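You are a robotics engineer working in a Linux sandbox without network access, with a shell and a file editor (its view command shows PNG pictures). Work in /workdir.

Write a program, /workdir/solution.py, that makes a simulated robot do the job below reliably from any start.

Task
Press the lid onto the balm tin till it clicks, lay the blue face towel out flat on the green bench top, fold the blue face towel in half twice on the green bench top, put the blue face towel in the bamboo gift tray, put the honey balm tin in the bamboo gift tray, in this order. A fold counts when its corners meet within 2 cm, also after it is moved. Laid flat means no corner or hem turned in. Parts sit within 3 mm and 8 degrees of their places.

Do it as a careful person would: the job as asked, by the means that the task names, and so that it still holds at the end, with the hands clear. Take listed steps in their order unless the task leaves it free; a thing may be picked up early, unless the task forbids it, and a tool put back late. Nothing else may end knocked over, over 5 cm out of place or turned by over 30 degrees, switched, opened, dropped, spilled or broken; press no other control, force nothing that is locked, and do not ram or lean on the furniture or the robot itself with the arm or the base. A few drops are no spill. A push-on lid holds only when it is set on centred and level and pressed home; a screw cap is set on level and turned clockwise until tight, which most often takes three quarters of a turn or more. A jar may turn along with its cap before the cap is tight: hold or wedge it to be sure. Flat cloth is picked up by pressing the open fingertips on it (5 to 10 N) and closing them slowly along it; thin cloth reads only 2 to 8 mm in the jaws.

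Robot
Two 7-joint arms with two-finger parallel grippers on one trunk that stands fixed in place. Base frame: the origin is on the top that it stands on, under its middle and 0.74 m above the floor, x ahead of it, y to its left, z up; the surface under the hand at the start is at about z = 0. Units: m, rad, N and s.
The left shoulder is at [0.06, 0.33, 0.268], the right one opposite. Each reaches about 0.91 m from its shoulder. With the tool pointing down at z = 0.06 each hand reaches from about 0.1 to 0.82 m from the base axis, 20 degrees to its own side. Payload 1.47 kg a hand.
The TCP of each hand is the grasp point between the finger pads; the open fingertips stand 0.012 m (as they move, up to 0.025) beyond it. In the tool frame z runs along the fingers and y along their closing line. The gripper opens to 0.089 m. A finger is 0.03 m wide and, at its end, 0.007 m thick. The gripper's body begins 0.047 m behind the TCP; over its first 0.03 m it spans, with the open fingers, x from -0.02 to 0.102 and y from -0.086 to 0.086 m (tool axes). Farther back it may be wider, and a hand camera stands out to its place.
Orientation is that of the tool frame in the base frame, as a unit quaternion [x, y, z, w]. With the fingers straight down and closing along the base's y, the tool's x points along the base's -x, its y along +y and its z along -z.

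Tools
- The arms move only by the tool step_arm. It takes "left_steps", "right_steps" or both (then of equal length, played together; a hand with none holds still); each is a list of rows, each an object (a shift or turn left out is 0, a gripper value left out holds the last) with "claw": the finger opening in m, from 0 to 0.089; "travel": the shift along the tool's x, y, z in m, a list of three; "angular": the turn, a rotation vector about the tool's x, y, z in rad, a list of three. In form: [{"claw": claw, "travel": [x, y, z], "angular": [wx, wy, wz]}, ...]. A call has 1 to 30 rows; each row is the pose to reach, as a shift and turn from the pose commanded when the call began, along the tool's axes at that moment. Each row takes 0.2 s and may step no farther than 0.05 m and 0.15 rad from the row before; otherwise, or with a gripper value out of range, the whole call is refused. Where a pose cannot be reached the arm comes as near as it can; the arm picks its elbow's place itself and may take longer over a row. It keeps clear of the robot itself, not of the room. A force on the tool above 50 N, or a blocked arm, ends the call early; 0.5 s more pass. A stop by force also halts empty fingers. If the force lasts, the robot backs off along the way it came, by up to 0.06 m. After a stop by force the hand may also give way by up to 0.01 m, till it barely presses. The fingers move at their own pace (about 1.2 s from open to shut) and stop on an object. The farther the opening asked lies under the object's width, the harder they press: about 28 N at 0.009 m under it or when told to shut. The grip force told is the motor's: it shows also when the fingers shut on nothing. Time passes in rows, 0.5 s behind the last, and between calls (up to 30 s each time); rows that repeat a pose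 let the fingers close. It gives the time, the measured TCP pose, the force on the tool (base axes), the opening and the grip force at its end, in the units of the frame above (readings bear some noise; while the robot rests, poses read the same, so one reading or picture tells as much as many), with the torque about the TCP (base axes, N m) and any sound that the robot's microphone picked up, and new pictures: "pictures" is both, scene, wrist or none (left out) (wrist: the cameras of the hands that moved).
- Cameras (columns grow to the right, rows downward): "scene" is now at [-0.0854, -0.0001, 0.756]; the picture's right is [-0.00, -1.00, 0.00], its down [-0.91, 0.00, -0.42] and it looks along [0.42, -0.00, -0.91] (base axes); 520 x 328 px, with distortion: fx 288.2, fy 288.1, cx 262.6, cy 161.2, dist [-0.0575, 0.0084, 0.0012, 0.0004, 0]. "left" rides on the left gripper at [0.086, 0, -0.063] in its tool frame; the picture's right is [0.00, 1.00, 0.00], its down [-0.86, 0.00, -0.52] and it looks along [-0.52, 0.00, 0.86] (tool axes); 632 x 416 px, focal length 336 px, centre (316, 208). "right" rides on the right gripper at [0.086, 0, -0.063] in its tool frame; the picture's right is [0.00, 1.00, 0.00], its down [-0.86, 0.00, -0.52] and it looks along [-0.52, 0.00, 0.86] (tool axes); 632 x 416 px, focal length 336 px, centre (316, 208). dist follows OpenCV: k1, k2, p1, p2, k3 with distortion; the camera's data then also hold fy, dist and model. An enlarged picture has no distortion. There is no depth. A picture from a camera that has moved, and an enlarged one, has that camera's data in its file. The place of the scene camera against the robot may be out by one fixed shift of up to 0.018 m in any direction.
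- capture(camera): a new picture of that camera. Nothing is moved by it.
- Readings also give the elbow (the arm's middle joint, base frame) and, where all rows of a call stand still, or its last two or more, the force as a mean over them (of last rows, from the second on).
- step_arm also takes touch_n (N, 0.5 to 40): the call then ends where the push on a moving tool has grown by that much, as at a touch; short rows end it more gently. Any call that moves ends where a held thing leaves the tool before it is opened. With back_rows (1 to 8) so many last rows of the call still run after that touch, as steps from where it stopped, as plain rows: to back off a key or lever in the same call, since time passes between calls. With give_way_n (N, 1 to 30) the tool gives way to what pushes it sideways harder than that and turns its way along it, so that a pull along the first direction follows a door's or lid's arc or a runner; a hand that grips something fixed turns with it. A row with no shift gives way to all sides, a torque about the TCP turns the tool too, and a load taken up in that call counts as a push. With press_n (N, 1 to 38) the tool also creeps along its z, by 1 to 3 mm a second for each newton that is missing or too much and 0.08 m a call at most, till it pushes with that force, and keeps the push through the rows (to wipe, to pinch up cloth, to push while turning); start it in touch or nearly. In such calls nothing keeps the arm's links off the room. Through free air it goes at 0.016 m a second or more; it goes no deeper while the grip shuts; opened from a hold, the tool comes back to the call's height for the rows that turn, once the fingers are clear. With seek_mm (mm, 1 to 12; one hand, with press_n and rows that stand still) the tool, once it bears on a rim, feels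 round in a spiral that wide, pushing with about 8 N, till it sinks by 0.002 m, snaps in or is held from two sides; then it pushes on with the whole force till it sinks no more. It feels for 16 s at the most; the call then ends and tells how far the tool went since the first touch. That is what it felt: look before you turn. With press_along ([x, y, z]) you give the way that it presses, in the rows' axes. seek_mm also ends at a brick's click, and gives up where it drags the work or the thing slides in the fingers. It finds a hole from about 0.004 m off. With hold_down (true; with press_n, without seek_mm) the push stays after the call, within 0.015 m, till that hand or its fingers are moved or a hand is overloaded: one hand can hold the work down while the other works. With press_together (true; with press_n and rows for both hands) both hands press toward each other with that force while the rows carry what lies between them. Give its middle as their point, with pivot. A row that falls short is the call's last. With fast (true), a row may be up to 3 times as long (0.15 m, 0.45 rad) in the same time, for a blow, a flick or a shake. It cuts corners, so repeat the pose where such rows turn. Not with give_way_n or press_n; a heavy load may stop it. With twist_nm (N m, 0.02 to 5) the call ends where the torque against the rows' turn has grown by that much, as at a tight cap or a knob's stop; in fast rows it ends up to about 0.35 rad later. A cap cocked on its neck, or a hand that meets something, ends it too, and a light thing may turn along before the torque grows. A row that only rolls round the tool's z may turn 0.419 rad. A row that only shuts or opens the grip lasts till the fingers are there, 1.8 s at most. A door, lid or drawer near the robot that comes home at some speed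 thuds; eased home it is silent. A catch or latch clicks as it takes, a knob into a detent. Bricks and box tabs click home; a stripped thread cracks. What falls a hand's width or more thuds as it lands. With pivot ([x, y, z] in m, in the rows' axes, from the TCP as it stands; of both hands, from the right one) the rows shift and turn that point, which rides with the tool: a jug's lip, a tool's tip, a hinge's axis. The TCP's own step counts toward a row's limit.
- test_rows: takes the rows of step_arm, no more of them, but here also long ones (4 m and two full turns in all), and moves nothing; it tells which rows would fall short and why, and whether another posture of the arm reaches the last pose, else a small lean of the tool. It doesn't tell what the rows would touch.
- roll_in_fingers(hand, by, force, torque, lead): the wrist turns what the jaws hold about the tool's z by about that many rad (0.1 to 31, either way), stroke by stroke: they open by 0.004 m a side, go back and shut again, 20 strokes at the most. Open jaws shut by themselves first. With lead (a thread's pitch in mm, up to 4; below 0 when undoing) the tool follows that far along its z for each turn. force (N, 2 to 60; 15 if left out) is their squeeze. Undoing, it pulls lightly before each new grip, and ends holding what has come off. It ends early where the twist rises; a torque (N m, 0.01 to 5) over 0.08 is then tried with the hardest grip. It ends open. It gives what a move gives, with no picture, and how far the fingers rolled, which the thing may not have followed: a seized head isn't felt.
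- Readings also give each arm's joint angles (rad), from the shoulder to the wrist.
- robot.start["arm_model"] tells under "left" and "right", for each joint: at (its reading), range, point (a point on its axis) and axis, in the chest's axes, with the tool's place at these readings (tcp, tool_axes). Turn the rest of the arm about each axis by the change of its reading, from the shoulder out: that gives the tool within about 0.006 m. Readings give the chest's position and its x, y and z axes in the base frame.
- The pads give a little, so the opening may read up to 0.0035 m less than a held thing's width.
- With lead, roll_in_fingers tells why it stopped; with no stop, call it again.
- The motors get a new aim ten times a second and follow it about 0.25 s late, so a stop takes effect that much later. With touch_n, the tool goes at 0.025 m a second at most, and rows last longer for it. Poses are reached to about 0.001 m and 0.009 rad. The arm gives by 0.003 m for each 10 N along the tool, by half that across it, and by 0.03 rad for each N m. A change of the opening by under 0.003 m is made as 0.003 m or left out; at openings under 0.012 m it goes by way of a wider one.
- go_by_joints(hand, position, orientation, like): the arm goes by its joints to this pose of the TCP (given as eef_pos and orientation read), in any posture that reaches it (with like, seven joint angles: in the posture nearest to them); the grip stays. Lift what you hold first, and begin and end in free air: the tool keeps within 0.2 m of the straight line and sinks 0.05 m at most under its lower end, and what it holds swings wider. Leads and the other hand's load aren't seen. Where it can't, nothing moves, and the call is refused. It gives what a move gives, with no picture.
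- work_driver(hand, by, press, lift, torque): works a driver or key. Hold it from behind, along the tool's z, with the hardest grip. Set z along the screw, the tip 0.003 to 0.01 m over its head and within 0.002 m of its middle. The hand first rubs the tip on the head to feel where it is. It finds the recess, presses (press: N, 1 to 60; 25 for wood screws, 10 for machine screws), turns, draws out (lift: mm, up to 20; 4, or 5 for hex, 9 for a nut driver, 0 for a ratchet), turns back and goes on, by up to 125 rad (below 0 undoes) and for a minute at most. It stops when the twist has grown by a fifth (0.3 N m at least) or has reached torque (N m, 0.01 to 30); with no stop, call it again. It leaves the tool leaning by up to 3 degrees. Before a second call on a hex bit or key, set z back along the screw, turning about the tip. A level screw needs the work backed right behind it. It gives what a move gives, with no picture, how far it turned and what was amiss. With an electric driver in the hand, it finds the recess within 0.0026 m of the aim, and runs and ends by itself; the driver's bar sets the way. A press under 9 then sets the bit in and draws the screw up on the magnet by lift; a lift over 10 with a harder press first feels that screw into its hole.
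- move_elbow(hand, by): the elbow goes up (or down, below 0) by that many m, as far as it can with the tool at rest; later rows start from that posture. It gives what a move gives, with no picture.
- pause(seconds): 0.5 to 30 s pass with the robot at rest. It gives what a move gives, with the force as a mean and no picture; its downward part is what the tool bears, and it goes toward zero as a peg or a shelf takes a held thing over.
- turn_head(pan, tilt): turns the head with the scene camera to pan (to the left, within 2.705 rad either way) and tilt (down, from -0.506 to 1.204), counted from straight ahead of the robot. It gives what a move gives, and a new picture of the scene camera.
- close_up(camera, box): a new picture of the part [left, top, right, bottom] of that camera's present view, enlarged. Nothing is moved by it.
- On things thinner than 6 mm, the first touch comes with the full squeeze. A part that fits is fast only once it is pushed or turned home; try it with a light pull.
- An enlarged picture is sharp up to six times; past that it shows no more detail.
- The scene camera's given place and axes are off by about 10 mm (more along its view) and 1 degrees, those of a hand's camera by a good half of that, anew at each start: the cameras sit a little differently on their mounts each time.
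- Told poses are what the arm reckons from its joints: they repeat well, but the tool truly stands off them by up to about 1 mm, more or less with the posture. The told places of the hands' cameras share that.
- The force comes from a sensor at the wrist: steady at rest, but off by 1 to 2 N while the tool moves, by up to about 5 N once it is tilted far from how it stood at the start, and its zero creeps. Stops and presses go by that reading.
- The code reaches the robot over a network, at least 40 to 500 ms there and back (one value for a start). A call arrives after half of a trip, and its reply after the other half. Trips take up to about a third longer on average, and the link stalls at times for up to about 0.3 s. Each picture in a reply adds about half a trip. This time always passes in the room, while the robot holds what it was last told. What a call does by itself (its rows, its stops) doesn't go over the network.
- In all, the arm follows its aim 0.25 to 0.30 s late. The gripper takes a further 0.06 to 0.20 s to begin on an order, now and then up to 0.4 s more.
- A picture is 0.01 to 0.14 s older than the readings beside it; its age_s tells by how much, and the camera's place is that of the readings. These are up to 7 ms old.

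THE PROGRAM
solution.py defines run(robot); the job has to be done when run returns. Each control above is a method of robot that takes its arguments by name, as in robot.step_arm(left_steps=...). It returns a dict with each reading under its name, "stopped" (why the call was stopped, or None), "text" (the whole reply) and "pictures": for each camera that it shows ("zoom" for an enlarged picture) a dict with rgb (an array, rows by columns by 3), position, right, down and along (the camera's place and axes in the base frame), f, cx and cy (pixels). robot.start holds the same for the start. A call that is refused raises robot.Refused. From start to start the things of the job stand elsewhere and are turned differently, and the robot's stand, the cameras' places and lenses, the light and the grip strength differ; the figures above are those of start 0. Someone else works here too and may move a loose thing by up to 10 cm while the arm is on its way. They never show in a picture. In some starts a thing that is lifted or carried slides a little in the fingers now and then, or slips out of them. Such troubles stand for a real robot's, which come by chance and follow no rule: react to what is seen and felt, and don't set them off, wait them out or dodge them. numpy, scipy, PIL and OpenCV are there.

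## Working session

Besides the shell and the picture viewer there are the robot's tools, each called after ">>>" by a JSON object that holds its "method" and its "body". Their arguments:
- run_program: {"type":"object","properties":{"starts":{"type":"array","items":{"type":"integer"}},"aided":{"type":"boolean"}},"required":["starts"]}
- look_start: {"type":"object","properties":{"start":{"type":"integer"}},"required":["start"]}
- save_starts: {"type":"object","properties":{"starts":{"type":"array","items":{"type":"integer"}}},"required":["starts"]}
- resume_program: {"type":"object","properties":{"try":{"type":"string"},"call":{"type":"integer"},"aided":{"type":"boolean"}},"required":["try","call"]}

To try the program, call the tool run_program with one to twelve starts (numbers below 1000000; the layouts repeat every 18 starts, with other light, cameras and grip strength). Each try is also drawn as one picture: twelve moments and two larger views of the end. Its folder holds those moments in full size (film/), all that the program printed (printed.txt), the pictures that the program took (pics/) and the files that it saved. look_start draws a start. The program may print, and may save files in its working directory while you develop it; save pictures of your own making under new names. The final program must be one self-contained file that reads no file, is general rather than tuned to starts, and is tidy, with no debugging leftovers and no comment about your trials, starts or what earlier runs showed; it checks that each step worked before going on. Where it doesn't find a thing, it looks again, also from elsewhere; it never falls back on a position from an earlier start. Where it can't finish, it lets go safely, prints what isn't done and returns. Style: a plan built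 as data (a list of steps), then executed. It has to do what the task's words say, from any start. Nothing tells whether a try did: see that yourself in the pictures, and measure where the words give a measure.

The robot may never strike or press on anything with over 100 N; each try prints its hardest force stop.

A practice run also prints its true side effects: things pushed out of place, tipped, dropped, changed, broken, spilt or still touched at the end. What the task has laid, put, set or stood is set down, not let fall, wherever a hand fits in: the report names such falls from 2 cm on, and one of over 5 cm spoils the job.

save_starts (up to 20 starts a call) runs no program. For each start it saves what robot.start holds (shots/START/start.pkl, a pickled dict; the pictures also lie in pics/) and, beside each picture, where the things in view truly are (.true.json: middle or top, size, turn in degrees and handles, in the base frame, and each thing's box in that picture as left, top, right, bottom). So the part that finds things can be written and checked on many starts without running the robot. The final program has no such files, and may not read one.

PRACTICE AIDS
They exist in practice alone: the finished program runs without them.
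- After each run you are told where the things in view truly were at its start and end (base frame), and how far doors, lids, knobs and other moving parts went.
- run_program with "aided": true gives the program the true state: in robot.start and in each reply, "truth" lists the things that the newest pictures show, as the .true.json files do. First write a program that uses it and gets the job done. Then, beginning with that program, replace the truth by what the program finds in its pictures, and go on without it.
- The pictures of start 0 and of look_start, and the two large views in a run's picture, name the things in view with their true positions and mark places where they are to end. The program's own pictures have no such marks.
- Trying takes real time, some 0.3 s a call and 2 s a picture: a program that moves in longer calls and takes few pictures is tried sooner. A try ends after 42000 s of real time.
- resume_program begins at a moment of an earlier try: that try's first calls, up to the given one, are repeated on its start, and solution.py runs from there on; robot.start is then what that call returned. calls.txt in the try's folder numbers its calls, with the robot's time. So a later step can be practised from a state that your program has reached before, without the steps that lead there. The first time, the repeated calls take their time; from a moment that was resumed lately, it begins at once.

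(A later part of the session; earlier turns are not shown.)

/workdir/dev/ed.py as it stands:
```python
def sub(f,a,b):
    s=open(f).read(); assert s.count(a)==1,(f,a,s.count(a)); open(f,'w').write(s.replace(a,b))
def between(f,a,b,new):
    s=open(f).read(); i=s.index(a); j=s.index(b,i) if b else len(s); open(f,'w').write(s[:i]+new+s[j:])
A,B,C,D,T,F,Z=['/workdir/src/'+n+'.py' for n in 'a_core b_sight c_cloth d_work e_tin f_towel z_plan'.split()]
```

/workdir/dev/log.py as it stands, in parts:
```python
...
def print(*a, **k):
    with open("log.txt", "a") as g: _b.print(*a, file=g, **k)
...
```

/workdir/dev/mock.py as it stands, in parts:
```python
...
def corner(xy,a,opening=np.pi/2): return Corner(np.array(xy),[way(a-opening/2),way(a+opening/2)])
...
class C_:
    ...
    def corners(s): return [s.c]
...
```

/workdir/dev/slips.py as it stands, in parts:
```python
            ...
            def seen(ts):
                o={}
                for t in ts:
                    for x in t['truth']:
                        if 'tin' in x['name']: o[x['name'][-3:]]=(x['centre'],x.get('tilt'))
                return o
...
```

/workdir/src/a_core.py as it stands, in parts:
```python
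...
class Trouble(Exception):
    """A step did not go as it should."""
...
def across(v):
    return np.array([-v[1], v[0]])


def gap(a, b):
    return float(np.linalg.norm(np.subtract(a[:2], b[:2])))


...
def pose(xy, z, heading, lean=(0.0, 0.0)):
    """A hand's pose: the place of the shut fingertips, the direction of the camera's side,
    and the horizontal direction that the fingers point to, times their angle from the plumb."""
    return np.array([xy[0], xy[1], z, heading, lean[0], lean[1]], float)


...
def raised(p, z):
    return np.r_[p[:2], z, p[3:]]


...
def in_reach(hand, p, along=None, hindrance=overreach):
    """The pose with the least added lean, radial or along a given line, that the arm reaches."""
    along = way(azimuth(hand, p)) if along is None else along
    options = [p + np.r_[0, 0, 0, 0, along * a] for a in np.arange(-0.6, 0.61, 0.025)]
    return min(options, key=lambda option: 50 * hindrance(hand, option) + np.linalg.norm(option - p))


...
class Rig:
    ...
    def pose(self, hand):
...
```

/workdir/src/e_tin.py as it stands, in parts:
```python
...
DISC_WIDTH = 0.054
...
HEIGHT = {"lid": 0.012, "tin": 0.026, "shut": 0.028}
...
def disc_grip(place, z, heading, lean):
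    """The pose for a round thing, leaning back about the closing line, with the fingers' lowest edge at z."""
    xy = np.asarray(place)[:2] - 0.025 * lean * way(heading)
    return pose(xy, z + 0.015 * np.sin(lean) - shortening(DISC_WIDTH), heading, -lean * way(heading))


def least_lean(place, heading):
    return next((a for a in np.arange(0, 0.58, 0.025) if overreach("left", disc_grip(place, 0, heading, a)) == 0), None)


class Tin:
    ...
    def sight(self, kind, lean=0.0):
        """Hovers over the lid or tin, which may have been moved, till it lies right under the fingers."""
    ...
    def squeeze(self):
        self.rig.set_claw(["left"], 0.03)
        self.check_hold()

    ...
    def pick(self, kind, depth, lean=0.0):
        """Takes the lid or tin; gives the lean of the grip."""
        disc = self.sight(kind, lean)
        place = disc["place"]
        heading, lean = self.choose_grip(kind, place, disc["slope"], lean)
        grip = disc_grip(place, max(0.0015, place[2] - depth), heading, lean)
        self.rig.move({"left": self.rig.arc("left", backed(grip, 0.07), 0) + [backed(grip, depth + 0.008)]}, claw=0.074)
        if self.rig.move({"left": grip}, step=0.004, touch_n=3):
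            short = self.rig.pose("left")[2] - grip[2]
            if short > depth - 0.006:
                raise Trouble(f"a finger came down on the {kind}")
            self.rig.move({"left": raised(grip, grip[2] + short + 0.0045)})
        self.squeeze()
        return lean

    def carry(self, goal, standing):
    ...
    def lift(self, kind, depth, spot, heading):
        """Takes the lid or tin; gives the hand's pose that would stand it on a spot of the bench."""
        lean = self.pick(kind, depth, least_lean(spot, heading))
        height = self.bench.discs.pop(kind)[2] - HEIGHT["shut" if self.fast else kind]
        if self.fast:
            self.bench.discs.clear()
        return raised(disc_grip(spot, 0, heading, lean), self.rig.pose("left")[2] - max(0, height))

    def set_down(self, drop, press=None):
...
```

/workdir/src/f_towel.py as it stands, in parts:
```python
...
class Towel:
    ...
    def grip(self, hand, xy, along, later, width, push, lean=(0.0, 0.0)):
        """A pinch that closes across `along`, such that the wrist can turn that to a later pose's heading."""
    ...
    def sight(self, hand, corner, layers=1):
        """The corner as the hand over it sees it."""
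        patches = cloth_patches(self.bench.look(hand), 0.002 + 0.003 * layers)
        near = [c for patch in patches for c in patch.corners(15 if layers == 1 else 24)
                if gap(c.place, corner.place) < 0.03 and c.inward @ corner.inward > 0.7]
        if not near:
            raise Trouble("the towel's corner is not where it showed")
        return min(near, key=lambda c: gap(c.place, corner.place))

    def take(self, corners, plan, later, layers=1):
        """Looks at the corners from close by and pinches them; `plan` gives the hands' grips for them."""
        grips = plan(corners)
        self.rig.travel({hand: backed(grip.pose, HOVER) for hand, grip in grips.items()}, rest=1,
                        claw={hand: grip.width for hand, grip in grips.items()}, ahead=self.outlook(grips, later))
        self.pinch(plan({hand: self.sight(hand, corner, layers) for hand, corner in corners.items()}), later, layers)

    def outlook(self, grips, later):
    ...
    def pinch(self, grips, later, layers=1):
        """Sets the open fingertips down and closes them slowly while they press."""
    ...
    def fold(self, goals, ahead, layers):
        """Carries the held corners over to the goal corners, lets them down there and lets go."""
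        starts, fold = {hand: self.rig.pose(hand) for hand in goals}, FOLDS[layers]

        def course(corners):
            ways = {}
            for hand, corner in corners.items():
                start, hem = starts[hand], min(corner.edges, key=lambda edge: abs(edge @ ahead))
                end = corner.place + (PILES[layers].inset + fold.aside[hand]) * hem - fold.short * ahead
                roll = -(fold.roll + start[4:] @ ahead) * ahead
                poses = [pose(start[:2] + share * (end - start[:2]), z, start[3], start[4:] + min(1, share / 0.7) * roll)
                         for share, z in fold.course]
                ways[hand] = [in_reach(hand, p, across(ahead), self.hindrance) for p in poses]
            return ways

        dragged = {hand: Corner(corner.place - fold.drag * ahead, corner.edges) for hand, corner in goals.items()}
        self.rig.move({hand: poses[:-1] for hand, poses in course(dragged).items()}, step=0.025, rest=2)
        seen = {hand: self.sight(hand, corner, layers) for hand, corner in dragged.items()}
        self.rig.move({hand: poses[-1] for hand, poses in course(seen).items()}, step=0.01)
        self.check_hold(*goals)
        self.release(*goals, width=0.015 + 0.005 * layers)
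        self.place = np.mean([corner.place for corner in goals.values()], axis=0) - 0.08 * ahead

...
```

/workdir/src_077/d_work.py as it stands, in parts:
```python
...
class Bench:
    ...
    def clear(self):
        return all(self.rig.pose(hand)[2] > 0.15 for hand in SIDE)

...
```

View /workdir/runs/068_start424/film.png

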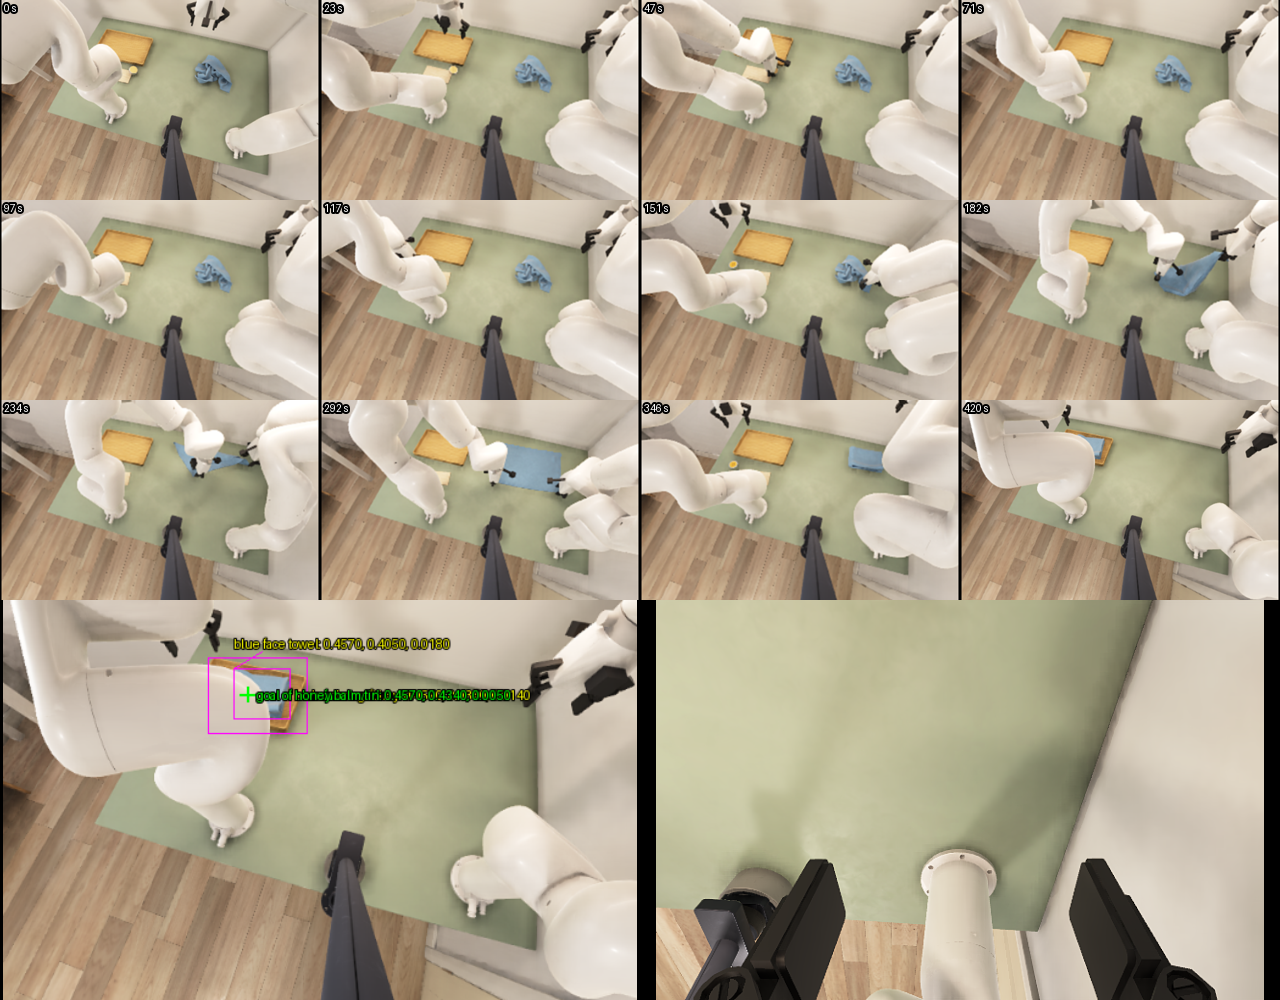

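```bash
cd /workdir && python3 - <<'EOF'
exec(open('dev/ed.py').read())
sub(T,'''        """Takes the lid or tin; gives the lean of the grip."""''','''        """Takes the lid or tin; gives its face as last seen and the lean of the grip."""''')
sub(T,'''        self.squeeze()
        return lean
''','''        self.squeeze()
        return disc, lean
''')
sub(T,'''        lean = self.pick(kind, depth, least_lean(spot, heading))
        height = self.bench.discs.pop(kind)[2] - HEIGHT["shut" if self.fast else kind]
        if self.fast:
            self.bench.discs.clear()
        return raised(disc_grip(spot, 0, heading, lean), self.rig.pose("left")[2] - max(0, height))
''','''        disc, lean = self.pick(kind, depth, least_lean(spot, heading))
        foot = disc["place"][2] - HEIGHT["shut" if self.fast else kind] - DISC_WIDTH / 2 * np.linalg.norm(disc["slope"])
        del self.bench.discs[kind]
        if self.fast:
            self.bench.discs.clear()
        return raised(disc_grip(spot, 0, heading, lean), self.rig.pose("left")[2] - max(0, foot))
''')
sub(F,'''        """The corner as the hand over it sees it."""''','''        """The corner as the hand over it sees it, if it does."""''')
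sub(F,'''        if not near:
            raise Trouble("the towel's corner is not where it showed")
        return min(near, key=lambda c: gap(c.place, corner.place))
''','''        return min(near, key=lambda c: gap(c.place, corner.place), default=None)
''')
sub(F,'''        self.pinch(plan({hand: self.sight(hand, corner, layers) for hand, corner in corners.items()}), later, layers)
''','''        seen = {hand: self.sight(hand, corner, layers) for hand, corner in corners.items()}
        if not all(seen.values()):
            raise Trouble("the towel's corner is not where it showed")
        self.pinch(plan(seen), later, layers)
''')
sub(F,'''        seen = {hand: self.sight(hand, corner, layers) for hand, corner in dragged.items()}
''','''        seen = {hand: self.sight(hand, corner, layers) or corner for hand, corner in dragged.items()}
''')
sub(F,'''                ways[hand] = [in_reach(hand, p, across(ahead), self.hindrance) for p in poses]
''','''                ways[hand] = [in_reach(hand, in_reach(hand, p, across(ahead), self.hindrance), ahead, self.hindrance)
                              for p in poses]
''')
EOF
sed -n 80,130p dev/mock.py; python3 dev/mock.py 0 2 2>&1 | cut -c1-250 | tail -40
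```

```text
        do('tips%d %s'%(k,tip.place),lambda:w.lay_by_tips(C_(tip),False))
    for k in range(2):
        do('look',lambda:look(mid))
        if k==0: l,r=(z-[0.27,0.1],z-[0.06,0.46]) if seed%2 else (z-[0.05,0.0],z-[0.25,0.35])
        else: l,r=z,z-[0,0.41]
        a=angle(l-r); s=1 if k else rng.choice([-1,1])
        cs={'left':corner(l,a+np.pi-s*np.pi/4),'right':corner(r,a+s*np.pi/4)}
        def hem(): w.take_hem(cs,w.held_at(0.2,0.3,0.37,{})); w.lay(TOWEL_LENGTH-0.02,TOWEL_WIDTH,z[0]-0.02)
        do('hem%d'%k,hem)
    fl=z+rng.uniform(-0.012,0.012,2); turn=rng.uniform(-0.04,0.04)
    do('look',lambda:look(mid)); w.corners=rect(fl,0.295,0.41,turn); do('fold1',w.fold_once)
    do('look',lambda:look(mid+[0.07,0])); w.corners=rect(fl,0.147,0.415,turn); do('fold2',w.fold_twice)
    do('look',lambda:look(mid+[0.07,-0.1])); w.corners=rect(fl-[0,0.205],0.148,0.207,turn)
    tr=Tray.__new__(Tray); tr.middle=np.array([walls[0]-0.23+rng.uniform(-0.015,0.015),edge+0.17]); tr.length=way(np.pi/2+rng.uniform(-0.15,0.15)); tr.axes=np.array([-across(tr.length),tr.length]); tr.right_edge=edge; b.tray=tr
    def ft(): b.park('right'); b.look_from('left',looking_down('left',tr.middle,0.46))
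    b.find_tray=ft; w0=rig.width; rig.width=lambda h:max(w0(h),0.017)
    do('pack',w.pack); do('packed',ft); do('park',b.park)
    return f
if __name__=='__main__':
    for walls,edge in (((0.693,-0.49),0.24),((0.643,-0.49),0.23),((0.643,-0.54),0.21),((0.693,-0.59),0.11),((0.593,-0.69),0.055),((0.693,-0.79),-0.07),((0.693,-0.69),0.03)):
        R=[]
        for seed in range(int(sys.argv[1]),int(sys.argv[2])):
            t=time.process_time(); f=trial(walls,edge,seed); R.append((f.minroom,f.post,f.other,f.calls,f.gbj,f.held_gbj,time.process_time()-t))
            if f.notes or f.minroom<0.02: print('  ',walls,seed,'room %.3f'%f.minroom,f.where,len(f.notes),f.notes[:2])
        R=np.array(R); print(walls,'min room %.3f post %.3f other %.3f'%tuple(R[:,:3].min(0)),'mean room,post,calls,gbj,held,cpu',R.mean(0))
(0.693, -0.49) min room 0.029 post 0.063 other 0.246 mean room,post,calls,gbj,held,cpu [  0.04   0.08   0.28 118.5   35.5    8.     6.94]
(0.643, -0.49) min room 0.039 post 0.067 other 0.278 mean room,post,calls,gbj,held,cpu [  0.06   0.1    0.31 112.    36.5    9.     6.06]
(0.643, -0.54) min room 0.040 post 0.080 other 0.275 mean room,post,calls,gbj,held,cpu [  0.04   0.1    0.32 107.    26.    10.5    5.34]
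(0.693, -0.59) min room 0.049 post 0.134 other 0.306 mean room,post,calls,gbj,held,cpu [  0.06   0.14   0.33 104.5   15.     2.5    4.5 ]
(0.593, -0.69) min room 0.081 post 0.086 other 0.253 mean room,post,calls,gbj,held,cpu [  0.08   0.1    0.26 114.    36.5    8.5    5.7 ]
(0.693, -0.79) min room 0.059 post 0.122 other 0.270 mean room,post,calls,gbj,held,cpu [  0.07   0.12   0.28 108.5   30.5   10.5    4.85]
(0.693, -0.69) min room 0.081 post 0.119 other 0.300 mean room,post,calls,gbj,held,cpu [  0.09   0.12   0.32 106.    19.     1.5    4.41]
```

```bash
cd /workdir && cat dev/st.py | head -30; cat runs/077_start440/printed.txt | cut -c1-200 | tail -30
```

```text
import sys,json,numpy as np
np.set_printoptions(precision=4,suppress=True,linewidth=200)
run,h,lo,hi=sys.argv[1],sys.argv[2],int(sys.argv[3]),int(sys.argv[4])
for l in open(run+'/state.jsonl'):
    t=json.loads(l); s=t['state']
    if lo<=t['n']<=hi and h+'_eef_pos' in s: print(t['n'],t['name'],t['opts'],t['rows'],s['clock'],s[h+'_eef_pos'],s[h+'_wrist_force'],s[h+'_width'],s[h+'_gripper_force'],(t['stopped'] or '')[:90])
undone 0 spread 7/25 alarms [] real 1756
```

```bash
cd /workdir && ls runs/077_start440 | head; python3 - <<'EOF'
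import json,numpy as np,sys
sys.path.insert(0,'dev')
from scipy.spatial.transform import Rotation
np.set_printoptions(precision=3,suppress=True,linewidth=200)
import glob
for run in ['runs/077_start440','runs/077_start428','runs/077_start426']:
    L=[json.loads(l) for l in open(run+'/state.jsonl')]
    print(run,len(L))
    for t in L:
        s=t['state']
        if 'right_eef_pos' in s and t['name']=='step_arm':
            R=Rotation.from_quat(s['right_orientation']).as_matrix()
            if s['right_eef_pos'][2]<0.08 and R[1,2]>0.3 and s['right_width']<0.04:
                print(t['n'],s['right_eef_pos'],R[:,2],R[:,0],s['right_width'])
EOF
```

```text
calls.txt
film
film.png
log.txt
pics
printed.txt
rows.jsonl
solution.py
state.jsonl
truth.jsonl
runs/077_start440 190
199 [0.4527, -0.4922, 0.0615] [-0.184  0.43  -0.884] [ 0.982  0.049 -0.181] 0.0066
201 [0.4582, -0.5031, 0.0533] [-0.223  0.426 -0.877] [ 0.974  0.053 -0.222] 0.0066
203 [0.4592, -0.5034, 0.0536] [-0.223  0.426 -0.877] [ 0.974  0.053 -0.222] 0.025
runs/077_start428 137
137 [0.529, -0.2334, 0.0615] [ 0.104  0.443 -0.891] [0.991 0.027 0.129] 0.0073
139 [0.5297, -0.2333, 0.0373] [ 0.104  0.444 -0.89 ] [0.991 0.027 0.129] 0.0073
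140 [0.5296, -0.2332, 0.0371] [ 0.104  0.444 -0.89 ] [0.991 0.027 0.129] 0.0267
runs/077_start426 163
161 [0.5198, -0.2424, 0.0604] [-0.002  0.44  -0.898] [0.999 0.034 0.014] 0.0067
163 [0.5208, -0.254, 0.0541] [ 0.016  0.439 -0.898] [0.999 0.035 0.035] 0.0067
165 [0.5208, -0.254, 0.0542] [ 0.016  0.439 -0.898] [0.999 0.035 0.035] 0.0249
```

```bash
cd /workdir && python3 - <<'EOF'
exec(open('dev/ed.py').read())
sub(F,'''                ways[hand] = [in_reach(hand, in_reach(hand, p, across(ahead), self.hindrance), ahead, self.hindrance)
                              for p in poses]
''','''                ways[hand] = [in_reach(hand, p, across(ahead), self.hindrance) for p in poses]
''')
EOF
cat src/[a-z]_*.py > solution.py && python3 -m py_compile solution.py && awk 'length>130{print FILENAME": "FNR": "length}' solution.py; python3 - <<'EOF'
import ast,re,collections
s=open('/workdir/solution.py').read(); t=ast.parse(s)
names=collections.Counter()
for n in ast.walk(t):
    if isinstance(n,ast.Name) and isinstance(n.ctx,ast.Load): names[n.id]+=1
    if isinstance(n,ast.Attribute) and isinstance(n.ctx,ast.Load): names[n.attr]+=1
defs=set()
for n in ast.walk(t):
    if isinstance(n,(ast.FunctionDef,ast.ClassDef)): defs.add(n.name)
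    if isinstance(n,ast.Name) and isinstance(n.ctx,ast.Store): defs.add(n.id)
    if isinstance(n,ast.Attribute) and isinstance(n.ctx,ast.Store): defs.add(n.attr)
    if isinstance(n,ast.alias): defs.add(n.asname or n.name)
    if isinstance(n,ast.arg): defs.add(n.arg)
print([d for d in defs if not names[d]])
EOF
python3 -m pyflakes solution.py 2>&1 | head; diff -r src src_077 | head -120; wc -l solution.py; rm -rf src_081; cp -r src src_081; cp solution.py v/solution_081.py
```

```text
['__init__', '_']
python3.13: No module named pyflakes
diff -r src/a_core.py src_077/a_core.py
114c114
< def room_to_post(p):
---
> def near_post(p):
116c116,123
<     return (np.linalg.norm(places[:, :2] - HEAD_POST, axis=1) - radii).min()
---
>     return (np.linalg.norm(places[:, :2] - HEAD_POST, axis=1) - radii).min() < 0.05
> 
> 
> def past_post(poses):
>     """The poses turned, all the same way and as little as keeps the hand off the head's post."""
>     turns = [[next((a for a in sign * np.arange(0, 1.7, 0.2) if not near_post(p + [0, 0, 0, a, 0, 0])), sign * 1.6)
>               for p in poses] for sign in (1, -1)]
>     return [p + [0, 0, 0, a, 0, 0] for p, a in zip(poses, min(turns, key=lambda turn: abs(sum(turn))))]
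344c351
<         """Waypoints up, round the arm's base and the head's post, and down to a pose."""
---
>         """Waypoints up, round the arm's base and down to a pose."""
352,353c359
<             p[:2] = BASE[hand] + max(gap(p, BASE[hand]), bow, 0.125) * way(azimuth(hand, p))
<             p[:2] = HEAD_POST + max(gap(p, HEAD_POST), 0.175) * unit(p[:2] - HEAD_POST)
---
>             p[:2] = BASE[hand] + max(gap(p, BASE[hand]), bow) * way(azimuth(hand, p))
355c361
<         return points + [goal]
---
>         return past_post(points) + [goal]
371c377
<                 self.move({hand: self.arc(hand, self.pose(hand), 0.12)[0]})
---
>                 self.move({hand: in_reach(hand, raised(self.pose(hand), 0.12))})
diff -r src/e_tin.py src_077/e_tin.py
37,38c37
<             room = min(room_to_post(backed(disc_grip(place, 0, heading, max(needed, lean)), by)) for by in (0, 0.1))
<             if room < 0.027 or gap(place, HEAD_POST) < 0.097:
---
>             if any(near_post(backed(disc_grip(place, 0, heading, max(needed, lean)), by)) for by in (0, 0.1)):
42,43c41
<             cost = (((~self.bench.bare[cell(fingers)]).mean(1) ** 2).sum() + 6 * abs(slope @ line) + needed + 0.1 * abs(turn)
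<                     + 30 * beyond(0.05, room))
---
>             cost = ((~self.bench.bare[cell(fingers)]).mean(1) ** 2).sum() + 6 * abs(slope @ line) + needed + 0.1 * abs(turn)
86c84
<         """Takes the lid or tin; gives its face as last seen and the lean of the grip."""
---
>         """Takes the lid or tin; gives the lean of the grip."""
91c89
<         self.rig.move({"left": self.rig.arc("left", backed(grip, 0.07), 0) + [backed(grip, depth + 0.008)]}, claw=0.074)
---
>         self.rig.move({"left": [backed(grip, 0.07), backed(grip, depth + 0.008)]}, claw=0.074)
98c96
<         return disc, lean
---
>         return lean
110,112c108,109
<         disc, lean = self.pick(kind, depth, least_lean(spot, heading))
<         foot = disc["place"][2] - HEIGHT["shut" if self.fast else kind] - DISC_WIDTH / 2 * np.linalg.norm(disc["slope"])
<         del self.bench.discs[kind]
---
>         lean = self.pick(kind, depth, least_lean(spot, heading))
>         height = self.bench.discs.pop(kind)[2] - HEIGHT["shut" if self.fast else kind]
115c112
<         return raised(disc_grip(spot, 0, heading, lean), self.rig.pose("left")[2] - max(0, foot))
---
>         return raised(disc_grip(spot, 0, heading, lean), self.rig.pose("left")[2] - max(0, height))
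diff -r src/f_towel.py src_077/f_towel.py
126c126
<         """The corner as the hand over it sees it, if it does."""
---
>         """The corner as the hand over it sees it."""
130c130,132
<         return min(near, key=lambda c: gap(c.place, corner.place), default=None)
---
>         if not near:
>             raise Trouble("the towel's corner is not where it showed")
>         return min(near, key=lambda c: gap(c.place, corner.place))
137,140c139
<         seen = {hand: self.sight(hand, corner, layers) for hand, corner in corners.items()}
<         if not all(seen.values()):
<             raise Trouble("the towel's corner is not where it showed")
<         self.pinch(plan(seen), later, layers)
---
>         self.pinch(plan({hand: self.sight(hand, corner, layers) for hand, corner in corners.items()}), later, layers)
340c339
<         seen = {hand: self.sight(hand, corner, layers) or corner for hand, corner in dragged.items()}
---
>         seen = {hand: self.sight(hand, corner, layers) for hand, corner in dragged.items()}
390c389
<                 for left, z in ((-0.32, 0.04), (-0.19, 0.06), (end - 0.007, 0.06), (end, 0.025))
---
>                 for left, z in ((-0.32, 0.04), (-0.19, 0.06), (end + 0.005, 0.06), (end, 0.025))
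1513 solution.py
```

>>> {"method": "run_program", "body": {"starts": [450,451,452,453,454,455,456,457,458,459,460,461]}}

```text
start 450: the program ran to its end; ended at 387 s after 189 calls; force stops 0; side effects: none; picture: runs/081_start450/film.png
truly, at the start (base frame, m): balm tin lid middle [0.208, 0.346, 0.013], turned -105.0 degrees; blue face towel middle [0.337, -0.326, 0.02], its own corners [[0.337, -0.219, 0.017], [0.42, -0.267, 0.003], [0.398, -0.281, 0.028], [0.184, -0.374, 0.004]], 27% lying open; green bench top top [0.314, 0.005, 0.0], turned -90.0 degrees; bamboo gift tray inside top [0.465, 0.284, 0.005], turned -8.0 degrees; honey balm tin middle [0.287, 0.231, 0.022], turned 96.0 degrees; bamboo gift tray middle [0.465, 0.284, 0.014], turned -8.0 degrees; balm board middle [0.257, 0.3, 0.005], turned -90.0 degrees
truly, at the end (base frame, m): balm tin lid middle [0.48, 0.398, 0.027], turned -15.0 degrees; blue face towel middle [0.467, 0.257, 0.019], its own corners [[0.538, 0.158, 0.02], [0.534, 0.156, 0.029], [0.531, 0.158, 0.008], [0.528, 0.155, 0.015]], 24% lying open; green bench top top [0.314, 0.005, 0.0], turned -90.0 degrees; bamboo gift tray inside top [0.465, 0.284, 0.005], turned -8.0 degrees; honey balm tin middle [0.48, 0.398, 0.018], turned -141.0 degrees; balm board middle [0.257, 0.303, 0.005], turned -90.0 degrees; bamboo gift tray middle [0.465, 0.284, 0.014], turned -8.0 degrees
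find the bench's edges and the tray
stand the tin on the bench
set the lid on the tin
press the lid till it clicks
set the tin out of the towel's way
lay the towel out flat
lay the towel out flat
lay the towel out flat
fold the towel in half
fold the towel in half again
put the towel in the tray
put the tin in the tray
take the hands clear
The job is done.

start 451: the program ran to its end; ended at 365 s after 174 calls; force stops 0; side effects: none; picture: runs/081_start451/film.png
truly, at the start (base frame, m): balm tin lid middle [0.097, 0.176, 0.006], turned -11.0 degrees; blue face towel middle [0.435, -0.24, 0.02], its own corners [[0.42, -0.137, 0.019], [0.509, -0.172, 0.003], [0.487, -0.183, 0.029], [0.297, -0.32, 0.003]], 26% lying open; green bench top top [0.314, 0.005, 0.0], turned -90.0 degrees; bamboo gift tray inside top [0.475, 0.335, 0.005], turned -9.0 degrees; honey balm tin middle [0.286, 0.235, 0.022], turned 45.0 degrees; bamboo gift tray middle [0.475, 0.335, 0.014], turned -9.0 degrees; balm board middle [0.257, 0.3, 0.005], turned -90.0 degrees
truly, at the end (base frame, m): balm tin lid middle [0.494, 0.455, 0.027], turned 112.0 degrees; blue face towel middle [0.47, 0.311, 0.019], its own corners [[0.548, 0.216, 0.032], [0.542, 0.217, 0.022], [0.542, 0.214, 0.017], [0.543, 0.219, 0.009]], 25% lying open; green bench top top [0.314, 0.005, 0.0], turned -90.0 degrees; bamboo gift tray inside top [0.475, 0.335, 0.005], turned -9.0 degrees; honey balm tin middle [0.494, 0.455, 0.018], turned 130.0 degrees; bamboo gift tray middle [0.475, 0.335, 0.014], turned -9.0 degrees; balm board middle [0.257, 0.3, 0.005], turned -90.0 degrees
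find the bench's edges and the tray
stand the tin on the bench
set the lid on the tin
press the lid till it clicks
set the tin out of the towel's way
lay the towel out flat
lay the towel out flat
fold the towel in half
fold the towel in half again
put the towel in the tray
put the tin in the tray
take the hands clear
The job is done.

start 452: the program ran to its end; ended at 445 s after 204 calls; force stops 0; side effects: none; picture: runs/081_start452/film.png
truly, at the start (base frame, m): balm tin lid middle [0.195, 0.453, 0.006], turned -119.0 degrees; blue face towel middle [0.338, -0.289, 0.02], its own corners [[0.335, -0.178, 0.015], [0.415, -0.23, 0.003], [0.403, -0.247, 0.022], [0.181, -0.332, 0.004]], 27% lying open; green bench top top [0.314, 0.005, 0.0], turned -90.0 degrees; bamboo gift tray inside top [0.459, 0.331, 0.005], turned -6.0 degrees; honey balm tin middle [0.235, 0.341, 0.022], turned -33.0 degrees
truly, at the end (base frame, m): balm tin lid middle [0.471, 0.455, 0.027], turned -22.0 degrees; blue face towel middle [0.458, 0.311, 0.019], its own corners [[0.542, 0.221, 0.032], [0.534, 0.222, 0.02], [0.538, 0.223, 0.014], [0.538, 0.225, 0.008]], 24% lying open; green bench top top [0.314, 0.005, 0.0], turned -90.0 degrees; bamboo gift tray inside top [0.459, 0.331, 0.005], turned -6.0 degrees; honey balm tin middle [0.471, 0.455, 0.018], turned -60.0 degrees; bamboo gift tray middle [0.459, 0.331, 0.014], turned -6.0 degrees; balm board middle [0.257, 0.303, 0.005], turned -90.0 degrees
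find the bench's edges and the tray
stand the tin on the bench
set the lid on the tin
  trouble: stopped in row 14 (left hand): the held thing left the tool; the commanded pose is now the measured one
set the lid on the tin
press the lid till it clicks
set the tin out of the towel's way
lay the towel out flat
lay the towel out flat
fold the towel in half
fold the towel in half again
  trouble: stopped in row 9 (right hand): the held thing left the tool; the commanded pose is now the measured one
fold the towel in half again
put the towel in the tray
put the tin in the tray
take the hands clear
The job is done.

start 453: the program ran to its end; ended at 493 s after 223 calls; force stops 0; side effects: none; picture: runs/081_start453/film.png
truly, at the start (base frame, m): balm tin lid middle [0.151, 0.538, 0.006], turned -61.0 degrees; blue face towel middle [0.414, -0.185, 0.02], its own corners [[0.368, -0.078, 0.007], [0.47, -0.101, 0.003], [0.469, -0.121, 0.003], [0.298, -0.256, 0.003]], 28% lying open; green bench top top [0.314, 0.105, 0.0], turned -90.0 degrees; bamboo gift tray inside top [0.464, 0.383, 0.005], turned 6.0 degrees; honey balm tin middle [0.227, 0.342, 0.022], turned -132.0 degrees
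truly, at the end (base frame, m): balm tin lid middle [0.451, 0.506, 0.027], turned -56.0 degrees; blue face towel middle [0.473, 0.368, 0.018], its own corners [[0.563, 0.283, 0.022], [0.56, 0.282, 0.033], [0.56, 0.289, 0.008], [0.559, 0.286, 0.016]], 24% lying open; green bench top top [0.314, 0.105, 0.0], turned -90.0 degrees; bamboo gift tray inside top [0.464, 0.383, 0.005], turned 6.0 degrees; honey balm tin middle [0.451, 0.506, 0.018], turned -74.0 degrees; balm board middle [0.257, 0.4, 0.005], turned -90.0 degrees; bamboo gift tray middle [0.464, 0.383, 0.014], turned 6.0 degrees
find the bench's edges and the tray
stand the tin on the bench
set the lid on the tin
press the lid till it clicks
set the tin out of the towel's way
lay the towel out flat
lay the towel out flat
lay the towel out flat
fold the towel in half
fold the towel in half again
put the towel in the tray
put the tin in the tray
take the hands clear
The job is done.

start 454: the program ran to its end; ended at 442 s after 231 calls; force stops 0; side effects: none; picture: runs/081_start454/film.png
truly, at the start (base frame, m): balm tin lid middle [0.255, 0.294, 0.012], turned 72.0 degrees; blue face towel middle [0.386, -0.237, 0.02], its own corners [[0.382, -0.125, 0.013], [0.464, -0.176, 0.003], [0.451, -0.198, 0.027], [0.234, -0.271, 0.003]], 27% lying open; green bench top top [0.315, 0.105, 0.0], turned -90.0 degrees; bamboo gift tray inside top [0.474, 0.399, 0.005], turned -8.0 degrees; honey balm tin middle [0.19, 0.369, 0.021], turned 156.0 degrees; bamboo gift tray middle [0.474, 0.399, 0.014], turned -8.0 degrees; balm board middle [0.241, 0.38, 0.005], turned -98.0 degrees
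truly, at the end (base frame, m): balm tin lid middle [0.491, 0.511, 0.027], turned -132.0 degrees; blue face towel middle [0.474, 0.371, 0.019], its own corners [[0.543, 0.27, 0.034], [0.54, 0.27, 0.022], [0.543, 0.273, 0.016], [0.543, 0.278, 0.009]], 25% lying open; green bench top top [0.315, 0.105, 0.0], turned -90.0 degrees; bamboo gift tray inside top [0.474, 0.399, 0.005], turned -8.0 degrees; honey balm tin middle [0.491, 0.511, 0.018], turned -115.0 degrees; bamboo gift tray middle [0.474, 0.399, 0.014], turned -8.0 degrees; balm board middle [0.241, 0.38, 0.005], turned -98.0 degrees
find the bench's edges and the tray
stand the tin on the bench
set the lid on the tin
press the lid till it clicks
set the tin out of the towel's way
lay the towel out flat
lay the towel out flat
lay the towel out flat
fold the towel in half
fold the towel in half again
put the towel in the tray
put the tin in the tray
take the hands clear
The job is done.

start 455: the program ran to its end; ended at 445 s after 206 calls; force stops 0; side effects: none; picture: runs/081_start455/film.png
truly, at the start (base frame, m): balm tin lid middle [0.23, 0.472, 0.014], turned -87.0 degrees; blue face towel middle [0.325, -0.163, 0.02], its own corners [[0.272, -0.07, 0.012], [0.372, -0.077, 0.003], [0.352, -0.094, 0.022], [0.222, -0.278, 0.003]], 26% lying open; green bench top top [0.314, 0.105, 0.0], turned -90.0 degrees; bamboo gift tray inside top [0.457, 0.433, 0.005], turned 4.0 degrees; honey balm tin middle [0.293, 0.352, 0.022], turned 100.0 degrees
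truly, at the end (base frame, m): balm tin lid middle [0.449, 0.548, 0.027], turned -131.0 degrees; blue face towel middle [0.464, 0.407, 0.018], its own corners [[0.544, 0.319, 0.032], [0.552, 0.32, 0.022], [0.55, 0.321, 0.014], [0.549, 0.329, 0.008]], 25% lying open; green bench top top [0.314, 0.105, 0.0], turned -90.0 degrees; bamboo gift tray inside top [0.457, 0.433, 0.005], turned 4.0 degrees; honey balm tin middle [0.449, 0.548, 0.018], turned -179.0 degrees; bamboo gift tray middle [0.457, 0.433, 0.014], turned 4.0 degrees; balm board middle [0.257, 0.4, 0.005], turned -90.0 degrees
find the bench's edges and the tray
stand the tin on the bench
set the lid on the tin
press the lid till it clicks
set the tin out of the towel's way
lay the towel out flat
lay the towel out flat
fold the towel in half
fold the towel in half again
put the towel in the tray
put the tin in the tray
take the hands clear
The job is done.

start 456: the program ran to its end; ended at 555 s after 277 calls; force stops 0; side effects: none; picture: runs/081_start456/film.png
truly, at the start (base frame, m): balm tin lid middle [0.065, 0.177, 0.006], turned -65.0 degrees; blue face towel middle [0.399, -0.428, 0.021], its own corners [[0.403, -0.318, 0.02], [0.484, -0.372, 0.003], [0.468, -0.394, 0.016], [0.244, -0.464, 0.003]], 27% lying open; green bench top top [0.315, -0.195, 0.0], turned -90.0 degrees; bamboo gift tray inside top [0.475, 0.096, 0.005], turned -4.0 degrees; honey balm tin middle [0.29, -0.011, 0.021], turned -138.0 degrees; bamboo gift tray middle [0.475, 0.096, 0.014], turned -4.0 degrees; balm board middle [0.241, 0.071, 0.005], turned -78.0 degrees
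truly, at the end (base frame, m): balm tin lid middle [0.48, 0.221, 0.027], turned -98.0 degrees; blue face towel middle [0.472, 0.073, 0.018], its own corners [[0.547, -0.023, 0.03], [0.546, -0.023, 0.021], [0.548, -0.022, 0.015], [0.548, -0.01, 0.008]], 25% lying open; green bench top top [0.315, -0.195, 0.0], turned -90.0 degrees; bamboo gift tray inside top [0.475, 0.096, 0.005], turned -4.0 degrees; honey balm tin middle [0.48, 0.221, 0.018], turned -164.0 degrees
find the bench's edges and the tray
stand the tin on the bench
set the lid on the tin
press the lid till it clicks
set the tin out of the towel's way
lay the towel out flat
lay the towel out flat
lay the towel out flat
lay the towel out flat
fold the towel in half
fold the towel in half again
put the towel in the tray
put the tin in the tray
take the hands clear
The job is done.

start 457: the program ran to its end; ended at 658 s after 297 calls; force stops 0; side effects: none; picture: runs/081_start457/film.png
truly, at the start (base frame, m): balm tin lid middle [0.168, 0.187, 0.006], turned -87.0 degrees; blue face towel middle [0.432, -0.245, 0.022], its own corners [[0.398, -0.141, 0.003], [0.491, -0.169, 0.003], [0.466, -0.198, 0.025], [0.316, -0.304, 0.003]], 26% lying open; green bench top top [0.314, 0.005, 0.0], turned -90.0 degrees; bamboo gift tray inside top [0.445, 0.305, 0.005], turned -2.0 degrees; honey balm tin middle [0.224, 0.378, 0.022], turned 24.0 degrees; bamboo gift tray middle [0.445, 0.305, 0.014], turned -2.0 degrees; balm board middle [0.257, 0.3, 0.005], turned -90.0 degrees
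truly, at the end (base frame, m): balm tin lid middle [0.451, 0.422, 0.027], turned -24.0 degrees; blue face towel middle [0.442, 0.279, 0.018], its own corners [[0.519, 0.19, 0.031], [0.511, 0.177, 0.024], [0.511, 0.184, 0.016], [0.514, 0.185, 0.008]], 25% lying open; green bench top top [0.314, 0.005, 0.0], turned -90.0 degrees; bamboo gift tray inside top [0.445, 0.305, 0.005], turned -2.0 degrees; honey balm tin middle [0.451, 0.422, 0.018], turned 77.0 degrees; bamboo gift tray middle [0.445, 0.305, 0.014], turned -2.0 degrees; balm board middle [0.257, 0.3, 0.005], turned -90.0 degrees
find the bench's edges and the tray
stand the tin on the bench
set the lid on the tin
  trouble: the left hand holds neither tin nor lid
set the lid on the tin
press the lid till it clicks
set the tin out of the towel's way
lay the towel out flat
lay the towel out flat
lay the towel out flat
lay the towel out flat
lay the towel out flat
lay the towel out flat
lay the towel out flat
fold the towel in half
fold the towel in half again
put the towel in the tray
put the tin in the tray
take the hands clear
The job is done.

start 458: the program ran to its end; ended at 823 s after 321 calls; force stops 0; side effects: none; picture: runs/081_start458/film.png
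truly, at the start (base frame, m): balm tin lid middle [-0.006, 0.209, 0.006], turned 130.0 degrees; blue face towel middle [0.296, -0.32, 0.021], its own corners [[0.267, -0.212, 0.003], [0.364, -0.243, 0.003], [0.333, -0.261, 0.011], [0.166, -0.358, 0.014]], 26% lying open; green bench top top [0.215, -0.095, 0.0], turned -90.0 degrees; bamboo gift tray inside top [0.373, 0.223, 0.005], turned -2.0 degrees; honey balm tin middle [0.194, 0.184, 0.022], turned -73.0 degrees; bamboo gift tray middle [0.373, 0.223, 0.014], turned -2.0 degrees; balm board middle [0.157, 0.2, 0.005], turned -90.0 degrees
truly, at the end (base frame, m): balm tin lid middle [0.38, 0.342, 0.027], turned -14.0 degrees; blue face towel middle [0.377, 0.196, 0.018], its own corners [[0.462, 0.109, 0.021], [0.453, 0.107, 0.036], [0.456, 0.11, 0.008], [0.457, 0.11, 0.015]], 25% lying open; green bench top top [0.215, -0.095, 0.0], turned -90.0 degrees; bamboo gift tray inside top [0.373, 0.223, 0.005], turned -2.0 degrees; honey balm tin middle [0.38, 0.342, 0.018], turned 73.0 degrees; bamboo gift tray middle [0.373, 0.223, 0.014], turned -2.0 degrees; balm board middle [0.157, 0.2, 0.005], turned -90.0 degrees
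find the bench's edges and the tray
stand the tin on the bench
set the lid on the tin
press the lid till it clicks
set the tin out of the towel's way
lay the towel out flat
lay the towel out flat
lay the towel out flat
lay the towel out flat
lay the towel out flat
lay the towel out flat
lay the towel out flat
fold the towel in half
fold the towel in half again
put the towel in the tray
put the tin in the tray
take the hands clear
The job is done.

start 459: the program ran to its end; ended at 458 s after 210 calls; force stops 0; side effects: none; picture: runs/081_start459/film.png
truly, at the start (base frame, m): balm tin lid middle [0.227, 0.445, 0.006], turned 51.0 degrees; blue face towel middle [0.317, -0.307, 0.021], its own corners [[0.266, -0.216, 0.025], [0.366, -0.219, 0.003], [0.339, -0.244, 0.011], [0.2, -0.409, 0.004]], 27% lying open; green bench top top [0.314, 0.005, 0.0], turned -90.0 degrees; bamboo gift tray inside top [0.447, 0.288, 0.005], turned -5.0 degrees; honey balm tin middle [0.188, 0.271, 0.022], turned 55.0 degrees; bamboo gift tray middle [0.447, 0.288, 0.014], turned -5.0 degrees; balm board middle [0.229, 0.293, 0.005], turned -101.0 degrees
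truly, at the end (base frame, m): balm tin lid middle [0.462, 0.411, 0.027], turned -166.0 degrees; blue face towel middle [0.451, 0.274, 0.018], its own corners [[0.525, 0.178, 0.03], [0.517, 0.173, 0.019], [0.523, 0.179, 0.016], [0.524, 0.183, 0.008]], 24% lying open; green bench top top [0.314, 0.005, 0.0], turned -90.0 degrees; bamboo gift tray inside top [0.447, 0.288, 0.005], turned -5.0 degrees; honey balm tin middle [0.462, 0.411, 0.018], turned -83.0 degrees; bamboo gift tray middle [0.447, 0.288, 0.014], turned -5.0 degrees; balm board middle [0.226, 0.289, 0.005], turned -101.0 degrees
find the bench's edges and the tray
stand the tin on the bench
set the lid on the tin
press the lid till it clicks
set the tin out of the towel's way
lay the towel out flat
lay the towel out flat
lay the towel out flat
fold the towel in half
fold the towel in half again
put the towel in the tray
put the tin in the tray
  trouble: stopped in row 7 (left hand): the held thing left the tool; the commanded pose is now the measured one
put the tin in the tray
take the hands clear
The job is done.

start 460: the program ran to its end; ended at 461 s after 234 calls; force stops 0; side effects: none; picture: runs/081_start460/film.png
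truly, at the start (base frame, m): balm tin lid middle [0.165, 0.496, 0.006], turned 64.0 degrees; blue face towel middle [0.418, -0.145, 0.021], its own corners [[0.37, -0.051, 0.015], [0.466, -0.057, 0.003], [0.456, -0.074, 0.013], [0.312, -0.262, 0.003]], 26% lying open; green bench top top [0.314, 0.105, 0.0], turned -90.0 degrees; bamboo gift tray inside top [0.457, 0.434, 0.005], turned -1.0 degrees; honey balm tin middle [0.298, 0.31, 0.021], turned 8.0 degrees
truly, at the end (base frame, m): balm tin lid middle [0.461, 0.555, 0.027], turned 78.0 degrees; blue face towel middle [0.463, 0.417, 0.019], its own corners [[0.546, 0.329, 0.014], [0.545, 0.326, 0.03], [0.544, 0.338, 0.008], [0.531, 0.329, 0.014]], 24% lying open; green bench top top [0.314, 0.105, 0.0], turned -90.0 degrees; bamboo gift tray inside top [0.457, 0.434, 0.005], turned -1.0 degrees; honey balm tin middle [0.461, 0.555, 0.018], turned 168.0 degrees; bamboo gift tray middle [0.457, 0.434, 0.014], turned -1.0 degrees; balm board middle [0.257, 0.4, 0.005], turned -90.0 degrees
find the bench's edges and the tray
stand the tin on the bench
set the lid on the tin
press the lid till it clicks
set the tin out of the towel's way
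lay the towel out flat
lay the towel out flat
lay the towel out flat
fold the towel in half
fold the towel in half again
put the towel in the tray
put the tin in the tray
take the hands clear
The job is done.

start 461: the program ran to its end; ended at 379 s after 183 calls; force stops 0; side effects: none; picture: runs/081_start461/film.png
truly, at the start (base frame, m): balm tin lid middle [0.2, 0.346, 0.012], turned -168.0 degrees; blue face towel middle [0.423, -0.347, 0.021], its own corners [[0.429, -0.239, 0.017], [0.511, -0.291, 0.003], [0.494, -0.311, 0.015], [0.277, -0.379, 0.003]], 26% lying open; green bench top top [0.315, 0.005, 0.0], turned -90.0 degrees; bamboo gift tray inside top [0.476, 0.315, 0.005], turned -9.0 degrees; honey balm tin middle [0.252, 0.222, 0.022], turned -105.0 degrees; bamboo gift tray middle [0.476, 0.315, 0.014], turned -9.0 degrees; balm board middle [0.257, 0.3, 0.005], turned -90.0 degrees
truly, at the end (base frame, m): balm tin lid middle [0.491, 0.432, 0.027], turned -88.0 degrees; blue face towel middle [0.471, 0.294, 0.019], its own corners [[0.534, 0.193, 0.02], [0.529, 0.201, 0.031], [0.533, 0.189, 0.008], [0.531, 0.191, 0.015]], 23% lying open; green bench top top [0.315, 0.005, 0.0], turned -90.0 degrees; bamboo gift tray inside top [0.476, 0.315, 0.005], turned -9.0 degrees; honey balm tin middle [0.491, 0.432, 0.018], turned 6.0 degrees; bamboo gift tray middle [0.476, 0.315, 0.014], turned -9.0 degrees; balm board middle [0.257, 0.3, 0.005], turned -90.0 degrees
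find the bench's edges and the tray
stand the tin on the bench
set the lid on the tin
press the lid till it clicks
set the tin out of the towel's way
lay the towel out flat
lay the towel out flat
lay the towel out flat
fold the towel in half
fold the towel in half again
put the towel in the tray
put the tin in the tray
take the hands clear
The job is done.
```

```bash
cd /workdir && cmp solution.py v/solution_081.py && cat > dev/judge.py <<'EOF'
import sys, numpy as np
def judge(rows):
    for s,(c,tin,tray,yaw) in rows.items():
        c=np.array(c); d=c[:,None]-c; a=np.radians(yaw); R=np.array([[np.cos(a),np.sin(a)],[-np.sin(a),np.cos(a)]])
        print(s,'level spread %.1f mm, with height %.1f mm'%(1000*np.linalg.norm(d[...,:2],axis=-1).max(),1000*np.linalg.norm(d,axis=-1).max()),
              '| corners from the wall %.0f mm'%(1000*(np.array([.1,.163])-np.abs((c[:,:2]-tray)@R.T)).min()),
              '| tin rim from the wall %.0f mm'%(1000*((np.array([.1,.163])-np.abs(R@(np.array(tin)-tray))).min()-.027)))
EOF
python3 - <<'EOF'
exec(open('/workdir/dev/judge.py').read())
judge({
450:([[0.538,0.158,0.02],[0.534,0.156,0.029],[0.531,0.158,0.008],[0.528,0.155,0.015]],[0.48,0.398],[0.465,0.284],-8),
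451:([[0.548,0.216,0.032],[0.542,0.217,0.022],[0.542,0.214,0.017],[0.543,0.219,0.009]],[0.494,0.455],[0.475,0.335],-9),
452:([[0.542,0.221,0.032],[0.534,0.222,0.02],[0.538,0.223,0.014],[0.538,0.225,0.008]],[0.471,0.455],[0.459,0.331],-6),
453:([[0.563,0.283,0.022],[0.56,0.282,0.033],[0.56,0.289,0.008],[0.559,0.286,0.016]],[0.451,0.506],[0.464,0.383],6),
454:([[0.543,0.27,0.034],[0.54,0.27,0.022],[0.543,0.273,0.016],[0.543,0.278,0.009]],[0.491,0.511],[0.474,0.399],-8),
455:([[0.544,0.319,0.032],[0.552,0.32,0.022],[0.55,0.321,0.014],[0.549,0.329,0.008]],[0.449,0.548],[0.457,0.433],4),
456:([[0.547,-0.023,0.03],[0.546,-0.023,0.021],[0.548,-0.022,0.015],[0.548,-0.01,0.008]],[0.48,0.221],[0.475,0.096],-4),
457:([[0.519,0.19,0.031],[0.511,0.177,0.024],[0.511,0.184,0.016],[0.514,0.185,0.008]],[0.451,0.422],[0.445,0.305],-2),
458:([[0.462,0.109,0.021],[0.453,0.107,0.036],[0.456,0.11,0.008],[0.457,0.11,0.015]],[0.38,0.342],[0.373,0.223],-2),
459:([[0.525,0.178,0.03],[0.517,0.173,0.019],[0.523,0.179,0.016],[0.524,0.183,0.008]],[0.462,0.411],[0.447,0.288],-5),
460:([[0.546,0.329,0.014],[0.545,0.326,0.03],[0.544,0.338,0.008],[0.531,0.329,0.014]],[0.461,0.555],[0.457,0.434],-1),
461:([[0.534,0.193,0.02],[0.529,0.201,0.031],[0.533,0.189,0.008],[0.531,0.191,0.015]],[0.491,0.432],[0.476,0.315],-9),
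})
EOF
ls runs/081_start452 runs/081_start452/film; ls runs/081_start452/pics | wc -l
```

```text
450 level spread 10.4 mm, with height 21.3 mm | corners from the wall 10 mm | tin rim from the wall 21 mm
451 level spread 6.3 mm, with height 23.7 mm | corners from the wall 9 mm | tin rim from the wall 15 mm
452 level spread 8.1 mm, with height 24.7 mm | corners from the wall 6 mm | tin rim from the wall 11 mm
453 level spread 7.0 mm, with height 26.0 mm | corners from the wall 12 mm | tin rim from the wall 12 mm
454 level spread 8.5 mm, with height 26.2 mm | corners from the wall 14 mm | tin rim from the wall 23 mm
455 level spread 11.2 mm, with height 26.5 mm | corners from the wall 13 mm | tin rim from the wall 21 mm
456 level spread 13.2 mm, with height 25.6 mm | corners from the wall 19 mm | tin rim from the wall 11 mm
457 level spread 15.3 mm, with height 24.1 mm | corners from the wall 22 mm | tin rim from the wall 19 mm
458 level spread 9.2 mm, with height 28.3 mm | corners from the wall 7 mm | tin rim from the wall 17 mm
459 level spread 12.2 mm, with height 22.6 mm | corners from the wall 13 mm | tin rim from the wall 12 mm
460 level spread 15.8 mm, with height 25.1 mm | corners from the wall 9 mm | tin rim from the wall 15 mm
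461 level spread 12.6 mm, with height 26.2 mm | corners from the wall 24 mm | tin rim from the wall 18 mm
runs/081_start452:
calls.txt
film
film.png
pics
printed.txt
solution.py

runs/081_start452/film:
00_0s.png
01_25s.png
02_47s.png
03_74s.png
04_102s.png
05_127s.png
06_158s.png
07_201s.png
08_252s.png
09_314s.png
10_370s.png
11_445s.png
88
```

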